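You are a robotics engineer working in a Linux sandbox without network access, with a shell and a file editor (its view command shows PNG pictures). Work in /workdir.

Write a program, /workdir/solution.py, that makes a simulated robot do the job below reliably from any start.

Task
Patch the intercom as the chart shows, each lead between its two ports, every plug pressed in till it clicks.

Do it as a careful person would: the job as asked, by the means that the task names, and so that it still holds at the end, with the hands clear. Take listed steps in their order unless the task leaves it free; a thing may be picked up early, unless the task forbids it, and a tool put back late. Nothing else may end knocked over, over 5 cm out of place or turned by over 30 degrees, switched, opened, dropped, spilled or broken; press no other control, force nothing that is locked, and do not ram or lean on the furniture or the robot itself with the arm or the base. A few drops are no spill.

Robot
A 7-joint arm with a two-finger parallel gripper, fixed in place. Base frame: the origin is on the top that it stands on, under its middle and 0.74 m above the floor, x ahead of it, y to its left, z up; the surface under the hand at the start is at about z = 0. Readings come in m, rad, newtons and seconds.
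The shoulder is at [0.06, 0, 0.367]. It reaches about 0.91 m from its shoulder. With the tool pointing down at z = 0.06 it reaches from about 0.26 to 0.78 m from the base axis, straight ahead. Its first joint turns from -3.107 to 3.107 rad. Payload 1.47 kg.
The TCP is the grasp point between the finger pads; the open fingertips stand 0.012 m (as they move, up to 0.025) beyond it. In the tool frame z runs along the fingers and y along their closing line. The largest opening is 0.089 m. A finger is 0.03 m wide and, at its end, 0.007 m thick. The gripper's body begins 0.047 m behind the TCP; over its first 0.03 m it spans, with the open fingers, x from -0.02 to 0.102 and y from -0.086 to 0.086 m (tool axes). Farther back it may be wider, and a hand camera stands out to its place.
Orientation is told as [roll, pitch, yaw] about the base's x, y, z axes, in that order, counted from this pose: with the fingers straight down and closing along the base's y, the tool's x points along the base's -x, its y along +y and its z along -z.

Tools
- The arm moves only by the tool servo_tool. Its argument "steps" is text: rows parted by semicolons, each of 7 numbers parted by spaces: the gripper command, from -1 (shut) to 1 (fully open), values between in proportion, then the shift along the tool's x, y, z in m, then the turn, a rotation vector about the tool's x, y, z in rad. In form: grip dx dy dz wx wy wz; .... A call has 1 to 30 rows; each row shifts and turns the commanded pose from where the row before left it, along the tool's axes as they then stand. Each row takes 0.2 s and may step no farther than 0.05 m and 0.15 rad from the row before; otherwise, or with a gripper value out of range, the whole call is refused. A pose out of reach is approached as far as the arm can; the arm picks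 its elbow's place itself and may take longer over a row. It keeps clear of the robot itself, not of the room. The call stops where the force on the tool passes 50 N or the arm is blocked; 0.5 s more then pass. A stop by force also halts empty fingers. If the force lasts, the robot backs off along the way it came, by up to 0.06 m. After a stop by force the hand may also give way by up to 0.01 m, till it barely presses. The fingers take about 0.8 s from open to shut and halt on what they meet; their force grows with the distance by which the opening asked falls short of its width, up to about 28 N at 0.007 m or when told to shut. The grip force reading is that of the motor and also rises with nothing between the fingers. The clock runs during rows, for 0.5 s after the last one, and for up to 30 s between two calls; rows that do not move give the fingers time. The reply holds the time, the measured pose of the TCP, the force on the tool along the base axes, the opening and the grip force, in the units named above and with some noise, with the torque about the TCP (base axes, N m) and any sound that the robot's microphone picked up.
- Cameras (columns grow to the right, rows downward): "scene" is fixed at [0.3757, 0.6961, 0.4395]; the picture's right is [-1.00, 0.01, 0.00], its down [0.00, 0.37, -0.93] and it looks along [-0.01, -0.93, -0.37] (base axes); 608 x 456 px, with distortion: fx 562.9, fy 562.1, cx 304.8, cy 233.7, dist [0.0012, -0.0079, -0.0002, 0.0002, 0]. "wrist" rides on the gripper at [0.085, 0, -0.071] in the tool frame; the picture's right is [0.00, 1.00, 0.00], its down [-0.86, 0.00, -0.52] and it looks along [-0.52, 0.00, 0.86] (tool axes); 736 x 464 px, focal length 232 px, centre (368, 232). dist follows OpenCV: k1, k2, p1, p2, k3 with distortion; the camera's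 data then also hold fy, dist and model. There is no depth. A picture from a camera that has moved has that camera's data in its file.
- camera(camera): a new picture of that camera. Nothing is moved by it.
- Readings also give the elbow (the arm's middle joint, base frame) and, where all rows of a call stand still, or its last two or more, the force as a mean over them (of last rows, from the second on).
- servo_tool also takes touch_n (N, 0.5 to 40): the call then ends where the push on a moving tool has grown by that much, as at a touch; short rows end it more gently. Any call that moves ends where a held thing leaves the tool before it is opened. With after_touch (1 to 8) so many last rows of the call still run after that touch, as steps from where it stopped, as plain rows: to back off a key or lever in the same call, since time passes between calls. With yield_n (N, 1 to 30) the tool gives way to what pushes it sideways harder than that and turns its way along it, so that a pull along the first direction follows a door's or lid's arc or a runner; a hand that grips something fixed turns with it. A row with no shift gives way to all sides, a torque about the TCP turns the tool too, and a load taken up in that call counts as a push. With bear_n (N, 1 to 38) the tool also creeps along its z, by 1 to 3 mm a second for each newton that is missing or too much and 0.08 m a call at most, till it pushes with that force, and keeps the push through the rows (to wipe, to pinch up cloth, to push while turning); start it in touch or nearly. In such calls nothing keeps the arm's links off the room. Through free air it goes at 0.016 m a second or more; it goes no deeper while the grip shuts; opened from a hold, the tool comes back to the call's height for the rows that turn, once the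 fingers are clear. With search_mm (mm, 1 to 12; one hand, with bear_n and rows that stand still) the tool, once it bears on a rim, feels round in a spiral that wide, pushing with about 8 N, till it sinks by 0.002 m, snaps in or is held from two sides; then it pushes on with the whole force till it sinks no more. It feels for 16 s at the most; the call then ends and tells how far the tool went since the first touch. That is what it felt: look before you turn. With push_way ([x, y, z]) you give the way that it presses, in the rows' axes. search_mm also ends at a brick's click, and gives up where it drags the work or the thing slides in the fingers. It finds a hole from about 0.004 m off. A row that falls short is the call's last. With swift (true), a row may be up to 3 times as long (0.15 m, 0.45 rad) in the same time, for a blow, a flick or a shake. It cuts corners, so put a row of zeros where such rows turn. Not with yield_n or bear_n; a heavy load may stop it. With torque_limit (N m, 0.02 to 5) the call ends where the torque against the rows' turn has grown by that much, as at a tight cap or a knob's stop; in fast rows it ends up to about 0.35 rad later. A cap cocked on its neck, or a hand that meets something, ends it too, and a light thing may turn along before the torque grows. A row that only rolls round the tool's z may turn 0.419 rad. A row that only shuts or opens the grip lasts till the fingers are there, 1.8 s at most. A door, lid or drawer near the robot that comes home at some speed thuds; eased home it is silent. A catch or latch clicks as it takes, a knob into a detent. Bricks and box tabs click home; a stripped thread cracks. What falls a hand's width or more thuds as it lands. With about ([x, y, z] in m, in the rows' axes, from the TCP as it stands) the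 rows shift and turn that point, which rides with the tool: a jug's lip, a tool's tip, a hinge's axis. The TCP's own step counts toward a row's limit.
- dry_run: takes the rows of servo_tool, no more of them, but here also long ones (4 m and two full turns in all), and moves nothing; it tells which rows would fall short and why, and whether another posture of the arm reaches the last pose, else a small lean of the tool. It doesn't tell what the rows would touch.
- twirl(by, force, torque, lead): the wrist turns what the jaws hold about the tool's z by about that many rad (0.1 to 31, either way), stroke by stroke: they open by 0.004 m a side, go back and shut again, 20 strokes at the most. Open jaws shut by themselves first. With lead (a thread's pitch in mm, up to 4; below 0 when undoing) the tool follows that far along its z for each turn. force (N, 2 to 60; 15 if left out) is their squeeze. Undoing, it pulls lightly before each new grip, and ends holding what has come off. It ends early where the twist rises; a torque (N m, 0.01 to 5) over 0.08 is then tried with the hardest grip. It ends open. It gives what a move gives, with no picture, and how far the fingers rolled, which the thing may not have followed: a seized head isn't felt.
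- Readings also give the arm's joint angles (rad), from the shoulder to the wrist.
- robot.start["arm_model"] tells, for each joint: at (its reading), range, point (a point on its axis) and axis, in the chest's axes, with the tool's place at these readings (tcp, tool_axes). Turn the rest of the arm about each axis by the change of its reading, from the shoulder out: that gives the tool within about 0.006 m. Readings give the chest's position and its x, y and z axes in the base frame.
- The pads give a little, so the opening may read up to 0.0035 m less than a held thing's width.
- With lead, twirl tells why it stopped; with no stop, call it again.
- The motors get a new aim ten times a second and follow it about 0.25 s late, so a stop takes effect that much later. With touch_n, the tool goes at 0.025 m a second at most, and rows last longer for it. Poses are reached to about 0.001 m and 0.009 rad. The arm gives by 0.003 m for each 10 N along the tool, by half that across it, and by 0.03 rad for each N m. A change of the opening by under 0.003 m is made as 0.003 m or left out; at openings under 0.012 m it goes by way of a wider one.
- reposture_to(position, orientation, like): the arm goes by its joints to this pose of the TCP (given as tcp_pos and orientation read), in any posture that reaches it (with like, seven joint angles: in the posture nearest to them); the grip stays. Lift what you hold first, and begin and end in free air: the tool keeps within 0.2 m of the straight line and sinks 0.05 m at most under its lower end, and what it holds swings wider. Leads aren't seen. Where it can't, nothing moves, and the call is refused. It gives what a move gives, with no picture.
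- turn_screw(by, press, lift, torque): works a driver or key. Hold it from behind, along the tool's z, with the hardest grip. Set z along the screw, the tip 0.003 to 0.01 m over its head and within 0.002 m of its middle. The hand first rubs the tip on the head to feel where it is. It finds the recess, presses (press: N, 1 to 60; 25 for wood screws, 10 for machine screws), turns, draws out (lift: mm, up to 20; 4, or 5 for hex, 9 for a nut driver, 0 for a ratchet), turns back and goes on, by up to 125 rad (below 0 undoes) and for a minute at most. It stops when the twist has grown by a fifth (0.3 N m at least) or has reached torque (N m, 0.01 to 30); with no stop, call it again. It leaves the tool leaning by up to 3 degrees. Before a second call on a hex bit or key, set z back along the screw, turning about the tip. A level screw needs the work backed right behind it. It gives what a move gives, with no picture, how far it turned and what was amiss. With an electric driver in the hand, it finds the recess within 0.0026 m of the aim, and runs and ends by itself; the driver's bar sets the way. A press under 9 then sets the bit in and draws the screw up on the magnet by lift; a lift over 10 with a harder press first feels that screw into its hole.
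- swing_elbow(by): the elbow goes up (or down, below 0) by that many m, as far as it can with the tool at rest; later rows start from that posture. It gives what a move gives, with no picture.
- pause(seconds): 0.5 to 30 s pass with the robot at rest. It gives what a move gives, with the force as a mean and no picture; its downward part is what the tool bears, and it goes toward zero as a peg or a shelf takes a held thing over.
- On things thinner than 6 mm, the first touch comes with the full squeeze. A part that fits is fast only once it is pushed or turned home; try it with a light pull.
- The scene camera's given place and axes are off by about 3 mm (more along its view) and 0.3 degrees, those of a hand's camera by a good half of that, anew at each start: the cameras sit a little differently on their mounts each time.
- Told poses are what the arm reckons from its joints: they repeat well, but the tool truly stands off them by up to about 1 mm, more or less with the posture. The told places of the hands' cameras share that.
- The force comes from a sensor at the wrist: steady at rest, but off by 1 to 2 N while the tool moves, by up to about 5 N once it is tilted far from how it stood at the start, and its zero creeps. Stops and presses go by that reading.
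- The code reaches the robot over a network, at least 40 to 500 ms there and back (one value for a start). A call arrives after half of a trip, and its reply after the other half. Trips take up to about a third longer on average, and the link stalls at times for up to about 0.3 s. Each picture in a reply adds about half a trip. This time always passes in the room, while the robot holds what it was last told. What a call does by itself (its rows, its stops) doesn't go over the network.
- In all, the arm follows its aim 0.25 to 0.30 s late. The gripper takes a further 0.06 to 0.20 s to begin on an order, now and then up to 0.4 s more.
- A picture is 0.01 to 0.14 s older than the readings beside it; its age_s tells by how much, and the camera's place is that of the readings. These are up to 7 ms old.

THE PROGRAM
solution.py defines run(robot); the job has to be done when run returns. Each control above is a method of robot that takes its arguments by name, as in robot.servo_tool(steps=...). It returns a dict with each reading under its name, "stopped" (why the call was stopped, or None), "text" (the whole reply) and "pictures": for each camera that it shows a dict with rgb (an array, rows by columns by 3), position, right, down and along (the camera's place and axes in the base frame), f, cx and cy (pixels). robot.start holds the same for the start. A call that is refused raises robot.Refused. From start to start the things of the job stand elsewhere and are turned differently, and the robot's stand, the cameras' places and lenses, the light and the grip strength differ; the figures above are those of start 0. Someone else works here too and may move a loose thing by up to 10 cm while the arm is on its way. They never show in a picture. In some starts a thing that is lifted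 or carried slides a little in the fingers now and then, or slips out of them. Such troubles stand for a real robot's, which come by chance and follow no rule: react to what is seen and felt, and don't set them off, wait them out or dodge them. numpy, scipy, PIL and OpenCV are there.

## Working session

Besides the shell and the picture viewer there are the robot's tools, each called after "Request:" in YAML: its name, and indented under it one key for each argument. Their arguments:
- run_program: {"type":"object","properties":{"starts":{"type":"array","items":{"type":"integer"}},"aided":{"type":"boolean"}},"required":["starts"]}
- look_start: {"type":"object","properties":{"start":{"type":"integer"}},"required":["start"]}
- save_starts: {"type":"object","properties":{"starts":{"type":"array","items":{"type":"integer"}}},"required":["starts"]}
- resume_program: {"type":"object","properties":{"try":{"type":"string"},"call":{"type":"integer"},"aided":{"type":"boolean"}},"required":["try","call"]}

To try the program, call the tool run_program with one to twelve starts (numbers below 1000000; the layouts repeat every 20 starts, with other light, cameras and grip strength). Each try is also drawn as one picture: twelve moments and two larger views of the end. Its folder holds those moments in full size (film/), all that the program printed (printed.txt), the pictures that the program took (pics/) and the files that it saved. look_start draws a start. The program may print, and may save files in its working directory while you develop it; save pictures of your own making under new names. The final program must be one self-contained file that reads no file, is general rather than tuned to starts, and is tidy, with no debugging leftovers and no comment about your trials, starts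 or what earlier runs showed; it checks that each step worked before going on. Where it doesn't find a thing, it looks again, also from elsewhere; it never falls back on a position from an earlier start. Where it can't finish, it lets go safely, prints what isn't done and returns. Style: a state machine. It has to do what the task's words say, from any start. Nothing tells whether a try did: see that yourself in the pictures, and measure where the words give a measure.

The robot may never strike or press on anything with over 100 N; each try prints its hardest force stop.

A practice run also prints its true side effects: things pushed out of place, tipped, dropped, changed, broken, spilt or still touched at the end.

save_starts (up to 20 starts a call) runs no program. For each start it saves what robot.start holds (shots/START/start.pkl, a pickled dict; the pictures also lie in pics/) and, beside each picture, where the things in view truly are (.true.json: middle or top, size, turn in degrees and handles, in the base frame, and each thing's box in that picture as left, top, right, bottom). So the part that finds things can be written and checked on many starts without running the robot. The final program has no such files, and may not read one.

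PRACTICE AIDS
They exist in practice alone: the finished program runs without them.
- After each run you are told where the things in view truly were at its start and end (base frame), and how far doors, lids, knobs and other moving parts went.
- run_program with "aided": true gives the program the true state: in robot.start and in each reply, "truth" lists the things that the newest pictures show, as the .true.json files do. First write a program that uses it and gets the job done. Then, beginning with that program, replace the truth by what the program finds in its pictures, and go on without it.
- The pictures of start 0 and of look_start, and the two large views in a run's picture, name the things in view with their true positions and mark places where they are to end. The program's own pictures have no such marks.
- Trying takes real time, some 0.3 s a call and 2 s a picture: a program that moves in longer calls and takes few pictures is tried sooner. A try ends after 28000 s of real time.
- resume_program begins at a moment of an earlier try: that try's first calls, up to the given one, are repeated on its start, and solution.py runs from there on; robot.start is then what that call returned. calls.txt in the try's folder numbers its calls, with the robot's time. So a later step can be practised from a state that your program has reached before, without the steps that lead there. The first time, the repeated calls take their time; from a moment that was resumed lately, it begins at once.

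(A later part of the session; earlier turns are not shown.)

```bash
cd /workdir; cat src/i_job.py
```

```text
# ------------------------------------------------------------------------------------------- the job

HOVER = 0.03
DETOUR_COST = 1.7
SUNK = 0.0055
UNPLUGGING_FORCE = 16


class State(enum.Enum):
    FIND_BOXES = enum.auto()
    MEASURE_BOXES = enum.auto()
    READ_CHART = enum.auto()
    CHOOSE = enum.auto()
    FIND_PLUG = enum.auto()
    UNPLUG = enum.auto()
    GRASP = enum.auto()
    DEEPEN = enum.auto()
    MOVE_LEAD = enum.auto()
    STAND_UP = enum.auto()
    BRING = enum.auto()
    FEEL_LID = enum.auto()
    SWEEP = enum.auto()
    PRESS = enum.auto()
    SHOVE = enum.auto()
    RELEASE = enum.auto()
    PUT_DOWN = enum.auto()
    INSPECT = enum.auto()
    DONE = enum.auto()


class Job(Pilot):
    """The state machine: each state is the method of its name, and returns the next state."""

    PATIENCE = 12

    def __init__(self, robot):
        super().__init__(robot)
        self.visits = collections.Counter()
        self.survey = []
        self.wiring = {}
        self.hindered = set()
        self.one_way = set()
        self.last_seen = {}
        self.attempts = collections.Counter()
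        self.tried = collections.defaultdict(list)
        self.snags = collections.Counter()
        self.unplugged = collections.Counter()
        self.pops_looked_into = 0
        self.colour = self.port = self.grasps = self.taken = self.grip = self.load = None
        self.seating_axes = self.sweep_way = self.lid_view = None
        self.touched = []
        self.rounds = collections.Counter()
        self.mishaps = collections.Counter()

    def work(self):
        state = State.FIND_BOXES
        while state is not State.DONE:
            self.visits[state] += 1
            self.rounds[state] += 1
            state = getattr(self, state.name.lower())()

    def open_ports(self):
        return {key: colour for key, colour in self.wiring.items() if key not in self.site.seated}

    def port_point(self, key=None):
        box, index = key or self.port
        return self.site.boxes[box].ports[index]

    def other_end(self):
        """The port in which the present lead's other plug is home, if it is."""
        return next((key for key, colour in self.site.seated.items() if colour == self.colour), None)

    def anchor(self):
        return None if self.other_end() is None else self.port_point(self.other_end())

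    def holding(self):
        return self.arm.opening > 0.0115

    # ---- getting to know the site

    def find_boxes(self):
        rings = ((-66, -22, 22, 66), (-88, -44, 0, 44, 88), (-55, -11, 33, 77))
        if self.visits[State.FIND_BOXES] > len(rings):
            return State.DONE
        self.survey += self.overview(rings[self.visits[State.FIND_BOXES] - 1])
        boxes = find_boxes(self.survey) if self.survey else None
        if boxes is None:
            return State.FIND_BOXES
        lid = boxes[0].point(grid([0.012, 0.02], np.linspace(-0.12, 0.12, 20), [0.015]))
        self.white = np.median(np.vstack([view.sample(view.rgb, lid[None])[0][view.pick(view.clear, lid) > 0] for view in self.survey]), 0)
        for view in self.survey:
            view.sort_colours(self.white)
        chart = find_chart(self.survey, boxes[1])
        if chart is None:
            return State.FIND_BOXES
        self.site.boxes, self.site.chart = boxes, chart
        self.arm.jaws(LOOKING_OPENING)
        return State.MEASURE_BOXES

    def measure_boxes(self):
        site, side = self.site, np.sign(self.arm.position[1]) or 1
        middle, facing = site.between_boxes() + 0.04 * UP, site.boxes[0].pose[2]
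        views = [self.look(middle, 0.23, 0.09, yaw=facing + side * angle, toward=UP) for angle in (1.57, 0, -1.57, -2.9)]
        views = [view for view in views if view is not None]
        result = survey_boxes(views, site.boxes) if len(views) > 1 else None
        self.survey += views
        if result is None:
            return State.FIND_BOXES
        site.boxes, self.mount = result
        for view in self.survey:
            view.remount(self.mount)
        return State.READ_CHART

    def read_chart(self):
        site, visit = self.site, self.visits[State.READ_CHART]
        if visit > 1:
            left = (0.03, 0.15, -0.09, 0.03)[visit % 4]
            target = placed(site.chart[None], [on_chart(left, 0.11)])[0, 0]
            view = self.look(target, 0.3, 0.1, yaw=site.chart[2] + (2.6, -2.6, 1.57, -1.57)[visit % 4],
                             toward=unit(UP - 0.7 * heading(site.chart[2])))
            self.survey += [view] * (view is not None)
        chart = find_chart(self.survey, site.boxes[1])
        wiring = None if chart is None else read_chart(self.survey, chart, site.boxes)
        if wiring is None:
            return State.READ_CHART if visit < 9 else State.DONE
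        site.chart = chart
        self.wiring = {(box, port): colour for colour, ports in wiring.items() for box, port in enumerate(ports)}
        self.hindered = {key for key in self.wiring if hindered(site, key)}
        self.one_way = {key for key in self.wiring if not seatings(site, key, Grip(GRIP_PIVOT, 0, False))}
        for colour in wiring:
            self.last_seen[colour] = plug_spots(self.survey, colour, site)[:1]
        self.views.extend(self.survey[:4])
        self.survey = []
        return State.CHOOSE

    # ---- getting hold of a plug

    def choose(self):
        """Takes the port to fill next.

        A begun lead is finished first. A lead waits for those that lie between it and the boxes, and for those whose
        ports it would hinder. It begins at an awkward port if it has one, else at the port nearer to it."""
        site = self.site
        left = {key: colour for key, colour in self.open_ports().items() if self.attempts[colour] < self.PATIENCE}
        if not left or self.arm.pops > self.pops_looked_into:
            return State.INSPECT
        middle, row = site.between_boxes(), site.boxes[0].axes[:, 1]
        aside = {colour: next(((spot - middle) @ row for spot in self.last_seen[colour]), 0.6) for colour in left.values()}

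        def lead_cost(colour):
            hinders = any(left.get((1 - box, index)) == colour != left.get((box, index), colour) for box, index in self.hindered)
            behind = any(0 < other / aside[colour] < 1 for other in aside.values())
            return 10 * hinders + behind + abs(aside[colour]) + 4 * (self.attempts[colour] // 4) - 3 * (colour in site.seated.values())

        def port_cost(key):
            way = (self.last_seen[self.colour] or [middle])[0] - self.port_point(key)
            return abs(way @ row) + 0.3 * np.linalg.norm(way) - (key in self.hindered) - (key in self.one_way)

        self.colour = min(aside, key=lead_cost)
        self.port = min((key for key in left if left[key] == self.colour), key=port_cost)
        self.attempts[self.colour] += 1
        for record in (self.rounds, self.mishaps, self.touched):
            record.clear()
        stuck = self.attempts[self.colour] % 4 == 0 and self.other_end() is not None and self.unplugged[self.colour] < 3
        return State.UNPLUG if stuck else State.FIND_PLUG

    def likely_spots(self):
        """Places where the lead's loose plugs may be, from ever wider looks."""
        site, colour, anchor = self.site, self.colour, self.anchor()
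        middle, row = site.between_boxes(), site.boxes[0].axes[:, 1]
        for spot in self.last_seen[colour]:
            view = self.look(spot, 0.3, 0.08)
            yield from sorted(plug_spots([view], colour, site)[:3] if view else [], key=lambda seen: np.linalg.norm(seen - spot))
        for target in (middle + 0.2 * row, middle, middle - 0.2 * row) if anchor is not None else ():
            view = self.look(target, 0.33, 0.12)
            yield from plug_spots([view], colour, site)[:2] if view else []
        for view in self.overview((-80, -40, 0, 40, 80)):
            yield from plug_spots([view], colour, site)[:2]

    def locate_plugs(self):
        """The lead's loose plugs at the first likely spot that has any, and the views taken there."""
        site, colour, anchor = self.site, self.colour, self.anchor()
        visited = []
        for spot in self.likely_spots():
            if all(np.linalg.norm(spot - earlier) > 0.04 for earlier in visited) and (anchor is None or np.linalg.norm(spot - anchor) < 0.45):
                visited.append(spot)
                views = [self.views[-1]]
                for count in (2, 1, 1):
                    views += self.look_round(spot, count, views)
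                    for first in range(max(len(views) - 1, 1)):
                        plugs = find_plugs(views[first:], colour, site, spot)
                        if plugs:
                            self.last_seen[colour] = [plugs[0].middle]
                            return plugs, views[first:]
                    if not any(np.linalg.norm(other - spot) < 0.08 for other in plug_spots(views[-3:], colour, site)):
                        break
        self.last_seen[colour] = visited[:1]
        return [], []

    def find_plug(self):
        """Finds a loose plug of the lead, and decides whether it can be taken as it lies."""
        site, colour = self.site, self.colour
        plugs, views = self.locate_plugs()
        if not plugs:
            return State.CHOOSE
        found = clutter(views, site, plugs, plugs[0].middle, 0.1, 0.1)
        choices = [plug for plug in plugs if np.linalg.norm(plug.tip - self.port_point() + 0.007 * UP) < 0.009] or plugs
        fits = {wide: bool(seatings(site, self.port, Grip(GRIP_PIVOT, 0, wide))) for wide in (False, True)}
        options = []
        for plug in choices:
            options += self.rated(plug, [option for option in plug_grasps(site, plug, *split(found, colour, plug)) if fits[option[1].grip.wide]])
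        if min((cost for cost, _ in options), default=np.inf) > DETOUR_COST:
            found = clutter(views, site, plugs, plugs[0].middle, 0.17, 0.2)
            for plug in choices:
                options += self.rated(plug, [(cost + DETOUR_COST, grasp) for cost, grasp in shifting_grasps(site, colour, plug, found)])
        options.sort(key=lambda option: option[0])
        self.grasps = [grasp for cost, grasp in options if cost < options[0][0] + 1]
        return State.GRASP if options else State.CHOOSE

    def unplug(self):
        """Pulls out the first plug of a lead whose second one cannot be got at, to draw the lead clear and begin anew."""
        site, key = self.site, self.other_end()
        self.unplugged[self.colour] += 1
        self.grasps = [grasp for _, grasp in self.rated(seated_plug(site, key), unplugging_grasps(site, key))]
        if not self.grasps:
            return State.FIND_PLUG
        del site.seated[key]
        self.last_seen[self.colour] = [self.port_point(key)]
        return State.GRASP

    def rated(self, plug, options):
        """Grasps for a plug, the dearer for each one like it that has come to nothing."""
        for cost, grasp in options:
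            grasp.plug = plug
            yield cost + sum(np.linalg.norm(grasp.pose[0] - earlier) < 0.008 for earlier in self.tried[self.colour]), grasp

    def still_there(self, plug):
        view = self.picture()
        across = np.linalg.svd(unit(plug.middle - view.position)[None])[2][1:]
        shift = shift_seen([view], self.colour, plug, self.site, across)
        return shift is not None and np.linalg.norm(shift) < 0.004

    def grasp(self):
        """Shuts the fingers by the first of the planned grasps that the hand gets to, and tells by their opening what they hold."""
        arm = self.arm
        grasp = next((grasp for grasp in self.grasps[:12] if self.travel(grasp.hover, grasp.style)), None)
        self.tried[self.colour].append((grasp or self.grasps[0]).pose[0])
        if grasp is None or grasp.toward is None and not self.still_there(grasp.plug):
            return State.CHOOSE
        arm.set_jaws(grasp.opening)
        arm.follow([grasp.near, grasp.pose], step=0.004, touch_n=5)
        short, self.taken = (grasp.pose[0] - arm.position) @ arm.axes, grasp
        if np.linalg.norm(short) < 0.007:
            calm = arm.jaws(0)
            self.load = Plug((grasp.plug.origin - arm.position) @ arm.axes, arm.axes.T @ grasp.plug.axes)
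            if grasp.grip is not None and calm and np.linalg.norm(short) < 0.003 and self.holding():
                self.grip = Grip(grasp.grip.pivot + short[::2], grasp.grip.slant, arm.opening > 0.015)
                if grasp.flat is not None and arm.opening < 0.0225:
                    return State.DEEPEN
                if self.by_faces():
                    return State.STAND_UP if self.lift_load() else State.PUT_DOWN
            if calm and self.holding() and arm.opening < 0.0225 and np.linalg.norm(self.load.middle) < 0.05:
                return State.MOVE_LEAD
            if grasp.toward is not None and 0.001 < arm.opening < 0.0105:
                self.load = Plug(np.array([0, 0, FINGER_REACH - 0.008]), arm.axes.T @ lying_axes(bearing(grasp.toward)))
                return State.MOVE_LEAD
            arm.jaws(grasp.opening)
        arm.follow([grasp.near, grasp.hover], touch_n=SNAG_FORCE)
        arm.jaws(LOOKING_OPENING)
        return State.CHOOSE

    def by_faces(self):
        return 0.0125 < self.arm.opening < 0.017

    def lift_load(self):
        upright = self.taken.plug.nose[2] < -0.9 and self.taken.toward is None
        return self.lift(cloud_with(self.load), UNPLUGGING_FORCE if upright else SNAG_FORCE)

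    def deepen(self):
        """Turns a plug that was taken off its edge flat, and pushes it further into the fingers against the table."""
        arm, (position, axes) = self.arm, self.taken.flat
        if arm.follow([(position + 0.012 * UP, axes)], touch_n=SNAG_FORCE):
            arm.follow([(position, axes)], step=0.002, touch_n=5)
            arm.bear_down(36)
        self.grip = Grip(GRIP_PIVOT, self.grip.slant, arm.opening > 0.015).moved((position - arm.position)[2] * UP @ axes)
        self.load = self.grip.plug()
        if arm.position[2] - position[2] > 0.004 or not self.by_faces():
            return State.MOVE_LEAD
        return State.STAND_UP if self.lift_load() else State.PUT_DOWN

    def move_lead(self):
        """Takes a plug that cannot be stood up as it is held, or its cable, to open table."""
        self.lift_load()
        self.lay(self.load, self.taken.trailing, 0.3 if self.rounds[State.UNPLUG] else 0.16)
        return State.FIND_PLUG if self.rounds[State.MOVE_LEAD] + self.rounds[State.UNPLUG] < 2 else State.CHOOSE

    # ---- with something in the fingers

    def way_to(self, goals, cloud, extra_height=0.0):
        """The number of the first goal to which what is held can be carried, and the way; higher after a snag."""
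        arm, anchor = self.arm, self.anchor()
        for tether in [None] if anchor is None else [anchor + 0.04 * UP, None]:
            for index, goal in enumerate(goals):
                way = self.site.carriage(arm.aim, goal, cloud, arm.angles[6], tether, extra_height + 0.04 * (self.snags[self.colour] % 3))
                if way is not None:
                    return index, way
        return None, None

    def carry_to(self, goals):
        """Takes the held plug to one of the goals, going back and trying anew where its lead catches; that goal's number or None."""
        cloud = cloud_with(self.grip.plug())
        for _ in range(2):
            index, way = self.way_to(goals, cloud)
            if way is None or self.carry(way, goals[index], cloud):
                return index
            if not self.holding():
                break
            self.snags[self.colour] += 1
            self.retreat(way)
        return None

    def lay(self, held, trailing=0.0, draw=0.16):
        """Lays down what the fingers hold, given as a plug in the tool frame, and lets go of it.

        A pinched cable's plug is `trailing` far off; a lead with no end plugged in is drawn along by `draw`."""
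        arm, site, anchor, cloud = self.arm, self.site, self.anchor(), cloud_with(held)
        now, slack = held.carried(arm.position, arm.axes), max(TETHER - 0.7 * trailing, 0.17)
        cable = ((now.middle - 0.12 * now.nose) * [1, 1, 0], draw, 1) if anchor is None else (anchor, slack, slack + 0.01)
        poses = (laying_pose(held, place) for place in resting_places(site, self.views, now, self.port_point(), *cable))
        poses = itertools.islice((pose for pose in poses if feasible(site, [Grasp(*pose, LOOKING_OPENING)], styles=[USUAL])[0]), 5)
        goals = [at_height(pose, pose[0][2] + 0.01) for pose in poses]
        index, way = self.way_to(goals, cloud, 0.6 * trailing)
        if way is not None and not self.carry(way, goals[index], cloud):
            self.snags[self.colour] += 1
        if arm.opening > 0.001:
            drops = np.arange(0.002, 0.4, 0.002)
            free = site.clearance(*stacked((arm.aim[0] - drop * UP, arm.aim[1]) for drop in drops), cloud) > -0.001
            arm.shift(-0.002 * np.argmin(free) * UP, step=0.004, touch_n=3)
        self.last_seen[self.colour] = [held.carried(arm.position, arm.axes).middle]
        self.let_go()

    def let_go(self):
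        arm = self.arm
        arm.jaws(max(arm.opening + 0.008, 0.022))
        self.climb(arm.aim[0][2] + 0.06)
        arm.jaws(LOOKING_OPENING)

    def stand_up(self):
        """Turns the plug upright in the fingers by pushing its nose against a wall of a box."""
        arm, site = self.arm, self.site
        options = seatings(site, self.port, self.grip)
        if not options or self.rounds[State.STAND_UP] > 4 or not self.holding():
            return State.PUT_DOWN
        goal = options[0][0]
        if self.grip.slant < goal + 0.08:
            return State.BRING
        places = list(itertools.islice(pivots(site, self.views, self.grip, goal, arm.aim, self.port, self.anchor(), self.touched), 5))
        index = self.carry_to([(place.pose(self.grip, -0.01)[0] + 0.03 * UP, place.axes) for place in places])
        if index is None or not self.holding():
            return State.PUT_DOWN
        seen = fit_held(self.picture(), self.colour, [self.grip.slid(along) for along in np.arange(-0.008, 0.0081, 0.0005)])
        if seen is None:
            return State.PUT_DOWN
        place, self.grip, idle = places[index], seen, arm.rest()
        self.touched.append(place.spot)
        if self.touch_wall(place, idle):
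            self.turn_on_wall(place, goal, idle)
        away = arm.position - 0.008 * place.inward
        arm.follow([(away, place.axes), (away, place.axes), (away + 0.02 * UP, place.axes)], step=0.01)
        return State.STAND_UP

    def touch_wall(self, place, idle):
        """Brings the nose lightly to the wall and corrects the grip by where that is felt; true if it is about as expected."""
        arm, grip = self.arm, self.grip
        if not arm.follow([place.pose(grip, -0.009)], step=0.005, touch_n=4):
            return False
        arm.follow([place.pose(grip, 0.012)], step=0.002, touch_n=2.5)
        for _ in range(4):
            if (idle - arm.rest()) @ place.inward > 1.5:
                early = (place.spot - arm.position - arm.axes @ grip.lip()) @ place.inward
                if abs(early) > 0.0035 * self.rounds[State.STAND_UP]:
                    break
                self.grip = grip.moved(0.6 * early * place.inward @ arm.axes)
                self.grip = self.grip.at(place.slant_felt(self.grip, arm.position, arm.axes))
                return True
            arm.shift(0.0015 * place.inward)
        return False

    def turn_on_wall(self, place, goal, idle):
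        """Loads the nose against the wall, then leads the hand round it; the arm's give is carried along."""
        arm, first = self.arm, self.grip.slant
        for _ in range(16):
            slant, push = self.grip.slant, (idle - arm.force) @ place.inward
            if slant < goal + 0.025 or push > 30:
                break
            give = (arm.aim[0] - arm.position) @ place.inward
            if push < 10 and slant > first - 0.06:
                arm.follow([place.pose(self.grip, give + min(0.004, 0.025 * (slant - goal)))], step=0.003)
            else:
                arm.follow([place.pose(self.grip.at(max(slant - 0.25, goal + 0.25 * (slant - goal) - 0.01)), give)], step=0.003)
            self.grip = self.grip.at(place.slant_felt(self.grip, arm.position, arm.axes))
            if slant - 0.01 < self.grip.slant < goal + 0.06:
                break

    def tip_at(self, point, axes=None):
        """The tool's pose at which the held plug's tip is at a point."""
        axes = self.seating_axes if axes is None else axes
        return point - axes @ self.grip.plug().tip, axes

    def bring(self):
        """Carries the upright plug to just over its port."""
        arm, grip = self.arm, self.grip
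        options = []
        for slant, yaw in seatings(self.site, self.port, grip, grip.slant + np.array([0, 0.04, -0.04, 0.08, -0.08])):
            pose = self.tip_at(self.port_point() + HOVER * UP, pointing_down(yaw, slant))
            options.append((8 * abs(slant - grip.slant) + 0.1 * abs(arm.chain.roll(*pose) - arm.angles[6]), pose))
        goals = [pose for _, pose in sorted(options, key=lambda option: option[0])[:4]]
        index = self.carry_to(goals) if self.rounds[State.BRING] <= 3 else None
        if index is None:
            return State.PUT_DOWN
        self.seating_axes = goals[index][1]
        return State.FEEL_LID

    def room_along(self, way, reach):
        """Whether the hand has room with the plug's tip on the lid, that far along a way from the port."""
        return self.site.clearance(*stacked([self.tip_at(self.port_point() + reach * way)]), hand_cloud(0.016))[0] > -0.002

    def feel_lid(self):
        """Sets the plug on the lid beside the port, where no cable shows, and so learns how it sits in the fingers."""
        arm, site, port = self.arm, self.site, self.port_point()
        hover = self.tip_at(port + HOVER * UP)
        arm.follow([at_height(arm.aim, hover[0][2]), hover], step=0.01)
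        if not self.holding() or self.rounds[State.FEEL_LID] > 12 or self.rounds[State.PRESS] > 4 or self.mishaps["missed"] > 2:
            return State.PUT_DOWN
        view = self.lid_view = self.picture()
        ways = np.array([heading(site.boxes[self.port[0]].pose[2] + angle) for angle in np.arange(8) * np.pi / 4])
        costs = [0.3 * sum(np.linalg.norm(port - 0.016 * way - spot) < 0.014 for spot in self.touched[-3:])
                 + 9 * (not self.room_along(way, -0.016)) + 0.2 * (not self.room_along(way, 0.02)) for way in ways]
        self.sweep_way = ways[np.argmin(busy([view], site, port - 0.016 * ways, 0.018) + costs)]
        start = port - 0.016 * self.sweep_way
        self.touched.append(start)
        if arm.follow([self.tip_at(start + HOVER * UP), self.tip_at(start + 0.012 * UP)], step=0.005, touch_n=4):
            arm.follow([self.tip_at(start - 0.014 * UP)], step=0.002, touch_n=3)
        slide = (arm.position + arm.axes @ self.grip.plug().tip - port)[2]
        self.grip = self.grip.slid(slide)
        if slide > 0.003:
            return State.FEEL_LID
        if self.mishaps["missed"]:
            seen = fit_held(view, self.colour, [self.grip.at(self.grip.slant + change) for change in np.arange(-0.6, 0.61, 0.02)])
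            if seen is not None and abs(seen.slant - self.grip.slant) > 0.14:
                self.grip = seen
                return State.STAND_UP
        return State.SWEEP

    def sweep(self):
        """Slides the plug over the lid to its port; where a cable lies near, it first pushes that well away."""
        arm, port, way = self.arm, self.port_point(), self.sweep_way
        crowded = busy([self.lid_view], self.site, port[None], 0.014)[0] > 0
        reach = next((reach for reach in (0.028, 0.02, 0.012) if self.room_along(way, reach)), 0)
        arm.follow([self.tip_at(port - 0.016 * way + 0.0002 * UP)] * 2)
        if crowded or self.mishaps["jammed"]:
            arm.follow([self.tip_at(port + reach * way + 0.0002 * UP)], step=0.004, touch_n=4)
            self.mishaps["crowded"] += crowded
            if crowded and self.mishaps["crowded"] < 3:
                return State.FEEL_LID
        return State.PRESS if arm.follow([self.tip_at(port + 0.0002 * UP)], step=0.004, touch_n=4) else State.FEEL_LID

    def press(self):
        """Sinks the nose into the port and pushes, giving way sideways, till it clicks."""
        arm, mouth = self.arm, self.tip_at(self.port_point())
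        idle, clicks = arm.rest(), arm.clicks
        arm.follow([at_height(mouth, mouth[0][2] - 0.016)], step=0.002, touch_n=7)
        if mouth[0][2] - arm.position[2] < SUNK:
            arm.bear_down(12, search_mm=4)
        if arm.clicks == clicks and (mouth[0][2] - arm.position[2] < SUNK or not self.holding()):
            self.mishaps["missed"] += 1
            return State.FEEL_LID
        for _ in range(20):
            force = arm.force - idle
            if arm.clicks > clicks or mouth[0][2] - arm.position[2] > 0.0155 or force[2] > 34:
                break
            down = 0.0015 if np.linalg.norm(force[:2]) < 4 else 0.0003
            arm.follow([(arm.aim[0] + np.clip(0.0006 * force, -0.002, 0.002) * [1, 1, 0] - down * UP, arm.aim[1])] * 3)
        if arm.clicks > clicks:
            return State.RELEASE
        self.mishaps["jammed"] += 1
        return State.SHOVE if self.mishaps["jammed"] % 2 == 0 else State.FEEL_LID

    def shove(self):
        """Lets go of a plug that stands in its port but slips in the fingers, and pushes it home by its shoulders."""
        arm, port, axes = self.arm, self.port_point(), self.seating_axes
        clicks, tips = arm.clicks, axes @ [-0.011, 0, FINGER_REACH]
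        arm.follow([(arm.position, arm.aim[1])] * 2)
        arm.jaws(0.024)
        arm.follow([(port + 0.04 * UP - tips, axes)], step=0.005)
        arm.jaws(0.009)
        arm.follow([(port + 0.012 * UP - tips, axes)], step=0.001, touch_n=34)
        if arm.clicks > clicks:
            return State.RELEASE
        arm.follow([(port + 0.04 * UP - tips, axes)], step=0.005)
        arm.jaws(0.026)
        self.grip = Grip(GRIP_PIVOT, self.grip.slant, self.grip.wide)
        arm.follow([self.tip_at(port - 0.008 * UP)], step=0.004, touch_n=5)
        arm.jaws(0)
        return State.FEEL_LID

    def release(self):
        """Lets go of the plug that has clicked, and reckons where the lead's other end has been dragged."""
        arm, colour, port = self.arm, self.colour, self.port_point()
        self.site.seated[self.port] = colour
        for record in (self.attempts, self.tried, self.snags):
            record.pop(colour, None)
        self.last_seen[colour] = [(port + (spot - port) * min(1, 0.26 / np.linalg.norm(spot - port))) * [1, 1, 0]
                                  for spot in self.last_seen[colour]]
        arm.follow([(arm.position, arm.aim[1])] * 2)
        self.let_go()
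        return State.CHOOSE

    def put_down(self):
        if self.holding():
            self.lay(self.grip.plug())
        else:
            self.last_seen[self.colour] = [self.arm.position * [1, 1, 0]]
            self.let_go()
        return State.CHOOSE

    # ---- checking the work

    def inspect(self):
        """Looks whether all the plugs that have clicked are still home."""
        site = self.site
        self.pops_looked_into = self.arm.pops
        views = self.look_round(site.between_boxes() + 0.06 * UP, 4, half_size=0.07)
        for key, colour in list(site.seated.items()):
            rise = shift_seen(views, colour, seated_plug(site, key), site, UP[None]) if views else [0]
            if rise is None or rise[0] > 0.0035:
                del site.seated[key]
                self.last_seen[colour] = [self.port_point(key)]
        if self.visits[State.INSPECT] < 12 and any(self.attempts[colour] < self.PATIENCE for colour in self.open_ports().values()):
            return State.CHOOSE
        self.climb(0.28)
        return State.DONE


def run(robot):
    job = Job(robot)
    job.work()
    for (box, port), colour in job.open_ports().items():
        print(f"Not done: the {colour} lead is not in port {port + 1} (from the left) of the {job.site.boxes[box].name} box.")
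    if not job.wiring:
        print("Not done: the boxes or the chart could not be made out, so nothing was patched.")
```

```bash
cd /workdir; cat src/a_geometry.py src/b_hand.py src/c_view.py
```

```text
"""Patches the intercom as its chart shows.

The wrist camera finds the two port boxes and reads the chart. Each plug is then located from
several views, gripped at a slant, stood upright in the fingers against a wall of a box, and pressed
into its port till it clicks. Lengths are in metres, angles in radians.
"""
import collections
import copy
import enum
import functools
import itertools

import cv2
import numpy as np
from scipy import ndimage
from scipy.optimize import least_squares, linear_sum_assignment
from scipy.sparse.csgraph import dijkstra
from scipy.spatial.transform import Rotation

UP = np.array([0.0, 0.0, 1.0])
TOOL_AT_ZERO = np.diag([-1.0, 1.0, -1.0])


# ---------------------------------------------------------------------------------------- geometry

def unit(v):
    v = np.asarray(v, float)
    return v / np.maximum(np.linalg.norm(v, axis=-1, keepdims=True), 1e-12)


def turn(vector):
    return Rotation.from_rotvec(vector).as_matrix()


def turn_between(a, b):
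    """Rotation vector, in the axes of a, that takes the orientation a to b."""
    return Rotation.from_matrix(a.T @ b).as_rotvec()


def heading(angle):
    return np.array([np.cos(angle), np.sin(angle), 0.0])


def bearing(v):
    return float(np.arctan2(v[1], v[0]))


def wrap(angle):
    return (angle + np.pi) % (2 * np.pi) - np.pi


def grid(*axes):
    return np.array(list(itertools.product(*axes)), float)


def tool_axes(nose, back, slant):
    """Tool orientation whose fingers stand `slant` off a plug's nose, the camera on the side `back`."""
    z = np.cos(slant) * nose - np.sin(slant) * back
    x = np.sin(slant) * nose + np.cos(slant) * back
    return np.column_stack([x, np.cross(z, x), z])


def pointing_down(yaw, lean=0.0):
    """Fingers down and the camera toward `yaw`; a lean above zero lowers the camera."""
    return tool_axes(-UP, heading(yaw), lean)


def yaw_of(tools):
    """The turn about the vertical that is in tool orientations, whatever their lean."""
    quaternion = Rotation.from_matrix(tools @ pointing_down(0).T).as_quat()
    return wrap(2 * np.arctan2(quaternion[..., 2], quaternion[..., 3]))


def at_height(pose, height):
    return np.array([*pose[0][:2], height]), pose[1]


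def stacked(poses):
    """The positions and the orientations of poses as two arrays."""
    return tuple(np.array(part) for part in zip(*poses))


class Block:
    """A cuboid: its middle, its axes as columns and its half sizes."""

    def __init__(self, middle, axes, half):
        self.middle, self.axes, self.half = np.asarray(middle, float), axes, np.asarray(half, float)

    def point(self, local):
        return self.middle + np.asarray(local, float) @ self.axes.T

    def local(self, points):
        return (points - self.middle) @ self.axes

    def corners(self):
        return self.point(grid(*[(-h, h) for h in self.half]))

    def distance(self, points):
        beyond = np.abs(self.local(points)) - self.half
        return np.linalg.norm(np.maximum(beyond, 0), axis=-1) + np.minimum(beyond.max(-1), 0)

    def entry(self, origin, rays):
        """How far along each ray it enters the block; infinite where it misses."""
        start, way = self.local(origin), rays @ self.axes
        way = np.where(np.abs(way) < 1e-9, 1e-9, way)
        a, b = (-self.half - start) / way, (self.half - start) / way
        near, far = np.minimum(a, b).max(-1), np.maximum(a, b).min(-1)
        return np.where((near < far) & (near > 0), near, np.inf)


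def best_of(score, guesses, spread, rounds=8, count=300, shrink=0.65):
    """Raises score(rows of parameters) by ever narrower random search from the best guesses."""
    random = np.random.default_rng(0)
    guesses = np.atleast_2d(np.asarray(guesses, float))
    values, spread = score(guesses), np.asarray(spread, float)
    for _ in range(rounds):
        elite = np.argsort(-values)[:max(1, count // 25)]
        trials = guesses[random.choice(elite, count)] + spread * random.normal(size=(count, len(spread)))
        guesses = np.vstack([guesses[elite], trials])
        values = np.concatenate([values[elite], score(trials)])
        spread = spread * shrink
    return guesses[np.argmax(values)], float(values.max())


# ------------------------------------------------------------------------------------ hand and arm

FULL_OPENING = 0.089
FINGER_HALF_WIDTH = 0.015
FINGER_REACH = 0.025


def hand_parts(opening):
    """The hand as convex pieces in the tool frame: six of the fingers, then body, cap and camera."""
    inner = opening / 2
    joint_y = inner + 0.026
    joint_z = np.sqrt(0.055 ** 2 - (joint_y - 0.035) ** 2) - 0.091
    tip = joint_z + 0.061

    def prism(outline):
        return np.array([[side * x, y, z] for x, y, z in outline for side in (-1, 1)])

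    finger = [
        prism([(.015, inner, tip), (.015, inner + .007, tip), (.016, inner + .009, tip - .02),
               (.016, inner + .012, tip - .045), (.016, inner, tip - .045)]),
        prism([(.012, inner + .004, tip - .036), (.012, inner + .018, tip - .036), (.01, joint_y + .008, joint_z + .004),
               (.01, joint_y + .008, joint_z - .006), (.012, inner + .004, joint_z - .006)]),
        prism([(.01, joint_y + .008, joint_z + .004), (.008, joint_y + .02, joint_z - .012), (.008, .048, -.085),
               (.012, .012, -.08), (.012, inner + .004, joint_z)])]
    body = np.array([[sx * x, sy * y, z] for x, y, z in [(.024, .044, -.045), (.032, .046, -.09), (.036, .036, -.15)]
                     for sx in (-1, 1) for sy in (-1, 1)])
    cap = grid((-.059, -.036), (-.02, .02), (-.078, -.122))
    camera = np.array([[x, y, z] for x, z in [(.099, -.063), (.113, -.085), (.085, -.102), (.072, -.079)]
                       for y in (-.016, .016)])
    return finger + [part * [1, -1, 1] for part in finger] + [body, cap, camera]


@functools.lru_cache
def hand_cloud(opening):
    """Points all over the hand and the wrist, and how far each is to keep from things."""
    points, margins = [], []
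    for index, part in enumerate(hand_parts(opening)):
        finger_end = index in (0, 3)
        cell = 0.008 if finger_end else 0.014
        spread = np.array([a + (b - a) * t for a, b in itertools.combinations(part, 2) for t in np.linspace(0, 1, 9)])
        spread = np.vstack([part, spread[np.unique(np.round(spread / cell), axis=0, return_index=True)[1]]])
        points.append(spread)
        margins.append(np.full(len(spread), 0.002 if finger_end else 0.006))
    points.append(grid([0], [0], np.arange(-0.29, -0.15, 0.02)))
    margins.append(np.full(len(points[-1]), 0.052))
    return np.vstack(points), np.concatenate(margins)


# Styles of posture: how far the elbow is swung aside, and which way the wrist is bent.
USUAL = (0, 1)
STYLES = (USUAL, (0, -1), (0.55, 1), (-0.55, 1))


class Chain:
    """The arm's joints: which poses it reaches with the elbow on top, and at which angles."""

    def __init__(self, start):
        model, chest = start["arm_model"], np.array(start["chest axes"], float)
        self.at, self.limits = np.array(model["at"], float), np.array(model["range"], float)
        self.points = np.array(model["point"]) @ chest + start["chest position"]
        self.tcp = np.array(model["tcp"]) @ chest + start["chest position"]
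        self.axes = unit(np.array(model["axis"]) @ chest)
        self.tool = Rotation.from_matrix((np.array(model["tool_axes"]) @ chest).T).as_matrix()
        self.foot = self.points[0] * [1, 1, 0]

    def forward(self, angles):
        """TCP, tool axes, joint points and joint axes for rows of joint angles."""
        rotation, shift = np.tile(np.eye(3), (len(angles), 1, 1)), np.zeros((len(angles), 3))
        points, axes = [], []
        for point, axis, angle in zip(self.points, self.axes, (angles - self.at).T):
            points.append(rotation @ point + shift)
            axes.append(rotation @ axis)
            rotation = rotation @ turn(angle[:, None] * axis)
            shift = points[-1] - rotation @ point
        return rotation @ self.tcp + shift, rotation @ self.tool, np.stack(points, 1), np.stack(axes, 1)

    def roll(self, positions, tools):
        """Roughly the last joint's angle at poses."""
        out = positions - 0.25 * tools[..., 2] - self.foot
        return wrap(np.arctan2(out[..., 1], out[..., 0]) - yaw_of(tools))

    def settle(self, angles, free, positions, tools=None):
        """Turns the free joints till the TCP is at the positions, and the tool at the orientations if any are given.

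        The angles, whether they got there, and the joints' places."""
        angles, weight = np.array(angles), 0 if tools is None else 0.3
        for _ in range(40):
            tcp, tool, points, axes = self.forward(angles)
            twist = Rotation.from_matrix((tool if tools is None else tools) @ tool.transpose(0, 2, 1)).as_rotvec()
            error = np.hstack([positions - tcp, weight * twist])
            if np.abs(error).max() < 2e-4:
                break
            rates = np.concatenate([np.cross(axes, tcp[:, None] - points), weight * axes], -1)[:, free]
            step = np.linalg.solve(rates @ rates.transpose(0, 2, 1) + 1e-4 * np.eye(len(free)), rates @ error[..., None])[..., 0]
            angles[:, free] += step / np.maximum(1, np.abs(step).max(1, keepdims=True) / 0.3)
        return angles, np.abs(error).max(1) < 2e-3, points

    def inverse(self, positions, tools, style=USUAL):
        """Joint angles for poses, how far these stay inside their limits, and the joints' places."""
        (swivel, bend), out, roll = style, positions - 0.25 * tools[:, :, 2] - self.foot, self.roll(positions, tools)
        angles = np.tile([0, 0.4, swivel, 2.2, 0, 0.9 * bend, 0], (len(positions), 1))
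        angles[:, 0] = np.arctan2(out[:, 1], out[:, 0]) - swivel
        angles[:, 6 if bend > 0 else 4] = roll
        angles, there, points = self.settle(angles, [0, 1, 3, 4, 5, 6], positions, tools)
        angles[:, 6] = wrap(angles[:, 6])
        _, shoulder, _, elbow, forearm, wrist, flange = angles.T
        room = np.column_stack([angles - self.limits[:, 0], self.limits[:, 1] - angles, shoulder + 0.75, elbow - 0.55,
                                2.2 - np.abs(forearm), bend * wrist - 0.05, 3.7 - np.abs(forearm + flange)])
        return angles, np.where(there, room.min(1), -1.0), points


class Arm:
    """The robot's controls, the pose that it was last told, and the sounds heard so far."""

    def __init__(self, robot):
        self.robot, self.chain, self.grip = robot, Chain(robot.start), 1.0
        self.clicks = self.pops = 0
        self.note(robot.start)
        self.aim = self.position, self.axes

    def note(self, reply):
        self.reply, self.position = reply, np.array(reply["tcp_pos"], float)
        self.axes = Rotation.from_euler("xyz", reply["orientation"]).as_matrix() @ TOOL_AT_ZERO
        self.opening, self.force = reply["gripper_width"], np.array(reply["wrist_force"], float)
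        self.angles = np.array(reply["joint angles"], float)
        heard = str(reply.get("heard"))
        self.clicks += "snap" in heard or "click" in heard
        self.pops += "pop" in heard

    def rows(self, poses, step, swivel):
        """Rows from the aim through the poses, each with the pose at which it ends."""
        (position, axes), rows = self.aim, []
        for goal, goal_axes in poses:
            shift, twist = goal - position, turn_between(axes, goal_axes)
            count = int(np.ceil(max(np.linalg.norm(shift) / step, np.linalg.norm(twist) / swivel, 1) - 1e-6))
            for _ in range(count):
                row = [self.grip, *(shift / count @ axes), *(twist / count)]
                position, axes = position + shift / count, axes @ turn(twist / count)
                rows.append((" ".join(f"{value:.6f}" for value in row), (position, axes)))
        return rows

    def follow(self, poses, step=0.03, swivel=0.065, **options):
        """Goes through the poses; true if nothing stopped it."""
        rows = self.rows(poses, step, swivel)
        for first in range(0, len(rows), 30):
            part = rows[first:first + 30]
            self.note(self.robot.servo_tool(steps="; ".join(text for text, _ in part), **options))
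            self.aim = part[-1][1]
            give = 0.006 + 0.002 * np.linalg.norm(self.force)
            astray = np.linalg.norm(self.position - self.aim[0]) > give or np.linalg.norm(turn_between(self.axes, self.aim[1])) > 0.08
            if self.reply["stopped"] or astray or "bear_n" in options:
                self.aim = self.position, self.axes
                return False
        return True

    def shift(self, by, **options):
        return self.follow([(self.aim[0] + by, self.aim[1])], **options)

    def rest(self):
        """Stands still, so that the force is read as a mean; that force."""
        self.follow([self.aim] * 3)
        return self.force

    def felt_something(self):
        """Whether the last move was ended by a force or by the loss of what was held."""
        return any(word in (self.reply["stopped"] or "") for word in ("force", "left", "blocked"))

    def set_jaws(self, opening):
        """The opening for the moves to come."""
        self.grip = float(np.clip(2 * opening / FULL_OPENING - 1, -1, 1))

    def jaws(self, opening):
        self.set_jaws(opening)
        return self.follow([self.aim])

    def bear_down(self, force, **options):
        """Creeps straight down till it pushes with a force."""
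        self.follow([self.aim] * (3 if options else 10), bear_n=force, push_way=(-UP @ self.aim[1]).tolist(), **options)

    def reposture(self, pose, like):
        """Goes by the joints to a pose, in the posture nearest to the given one."""
        orientation = Rotation.from_matrix(pose[1] @ TOOL_AT_ZERO).as_euler("xyz")
        try:
            self.note(self.robot.reposture_to(position=pose[0].tolist(), orientation=orientation.tolist(),
                                              like=np.clip(like, *self.chain.limits.T).tolist()))
        except self.robot.Refused:
            return False
        self.aim = self.position, self.axes
        return not self.reply["stopped"]

    def swing(self, postures, pose=None):
        """Goes by the joints through postures; the last may be given more exactly as a pose."""
        stops = np.vstack([np.linspace(a, b, 2 + int(abs(b[0] - a[0]) / 0.9))[1:] for a, b in zip([self.angles, *postures], postures)])
        poses = list(zip(*self.chain.forward(stops)[:2]))
        return all(self.reposture(*stop) for stop in zip(poses[:-1] + [pose or poses[-1]], stops))

    def picture(self):
        reply = self.robot.camera(camera="wrist")
        if "tcp_pos" in reply:
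            self.note(reply)
        return View(reply["pictures"]["wrist"], self.position, self.axes, self.opening)


# ---------------------------------------------------------------------------------------- pictures

# Hue (degrees), the hue's leeway and the saturation from which a pixel counts as of that colour.
COLOURS = {"red": (356, 15, 0.40), "orange": (23, 12, 0.46), "yellow": (49, 14, 0.44),
           "green": (135, 45, 0.27), "blue": (222, 22, 0.40)}


def ramp(value, width):
    return np.clip(0.5 + value / width, 0, 1)


class View:
    """One picture of the wrist camera."""

    def __init__(self, picture, tcp, axes, opening):
        self.rgb = np.asarray(picture["rgb"])[..., :3].astype(np.float32)
        self.grey = self.rgb.mean(-1)
        self.f, self.centre = picture["f"], np.array([picture["cx"], picture["cy"]])
        self.told_position = np.array(picture["position"], float)
        self.told_axes = Rotation.from_matrix(np.array([picture[k] for k in ("right", "down", "along")]).T).as_matrix()
        self.tcp, self.tool = tcp, axes
        self.remount(np.zeros(6))
        covered = np.zeros(self.grey.shape, np.uint8)
        for part in hand_parts(opening)[:7]:
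            pixels, depth = self.project(tcp + part @ axes.T)
            pixels = pixels[depth > 0.008]
            cv2.fillConvexPoly(covered, cv2.convexHull(np.clip(pixels, -4000, 4000).astype(np.int32)), 1)
        self.hand = covered
        self.clear = 1 - cv2.dilate(covered, np.ones((13, 13), np.uint8)).astype(np.float32)

    def remount(self, mount):
        """Corrects the told pose by the camera's shift and turn on its mount."""
        self.position = self.told_position + self.told_axes @ mount[:3]
        self.axes = self.told_axes @ turn(mount[3:])

    def project(self, points):
        local = (points - self.position) @ self.axes
        depth = local[..., 2]
        return self.centre + self.f * local[..., :2] / np.maximum(depth, 1e-3)[..., None], depth

    def rays(self, pixels):
        plane = (np.asarray(pixels, float) - self.centre) / self.f
        return np.concatenate([plane, np.ones_like(plane[..., :1])], -1) @ self.axes.T

    def sample(self, image, points):
        """Values of an image at an array (rows, columns, 3) of points; zero outside of it."""
        pixels = np.clip(self.project(points)[0], -10, 5000).astype(np.float32)
        return cv2.remap(image, pixels, None, cv2.INTER_LINEAR)

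    def pick(self, image, points):
        """Values of an image at the pixels nearest to any number of points; zero outside of it."""
        pixels, depth = self.project(points)
        column, row = np.clip(np.round(pixels) + 1, 0, np.array(image.shape[::-1]) + 1).astype(int).T
        return np.pad(image, 1)[row, column] * (depth > 0.01)

    def flatten(self, image, corner, column_step, row_step, size):
        """The image as it lies on a plane: pixel (column, row) is at corner plus so many steps."""
        lens = np.array([[self.f, 0, self.centre[0]], [0, self.f, self.centre[1]], [0, 0, 1]])
        mapping = lens @ self.axes.T @ np.column_stack([column_step, row_step, corner - self.position])
        flat = cv2.warpPerspective(image, mapping, size, flags=cv2.INTER_LINEAR | cv2.WARP_INVERSE_MAP)
        flat[mapping[2, 0] * np.arange(size[0]) + mapping[2, 1] * np.arange(size[1])[:, None] + mapping[2, 2] < 0.01] = 0
        return flat

    def sort_colours(self, white):
        """Works out how much each pixel is of each lead's colour."""
        balanced = cv2.GaussianBlur(self.rgb, (0, 0), 0.6) * (white.mean() / white).astype(np.float32)
        hue, saturation, value = cv2.split(cv2.cvtColor(balanced, cv2.COLOR_RGB2HSV))
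        saturation = saturation * value / (value + 10)
        self.colour = {}
        for name, (middle, leeway, least) in COLOURS.items():
            off = np.abs((hue - middle + 180) % 360 - 180)
            self.colour[name] = ramp(leeway - off, 6) * ramp(saturation - least, 0.24) * ramp(value - 16, 12)
        self.coloured = np.maximum.reduce(list(self.colour.values()))
```

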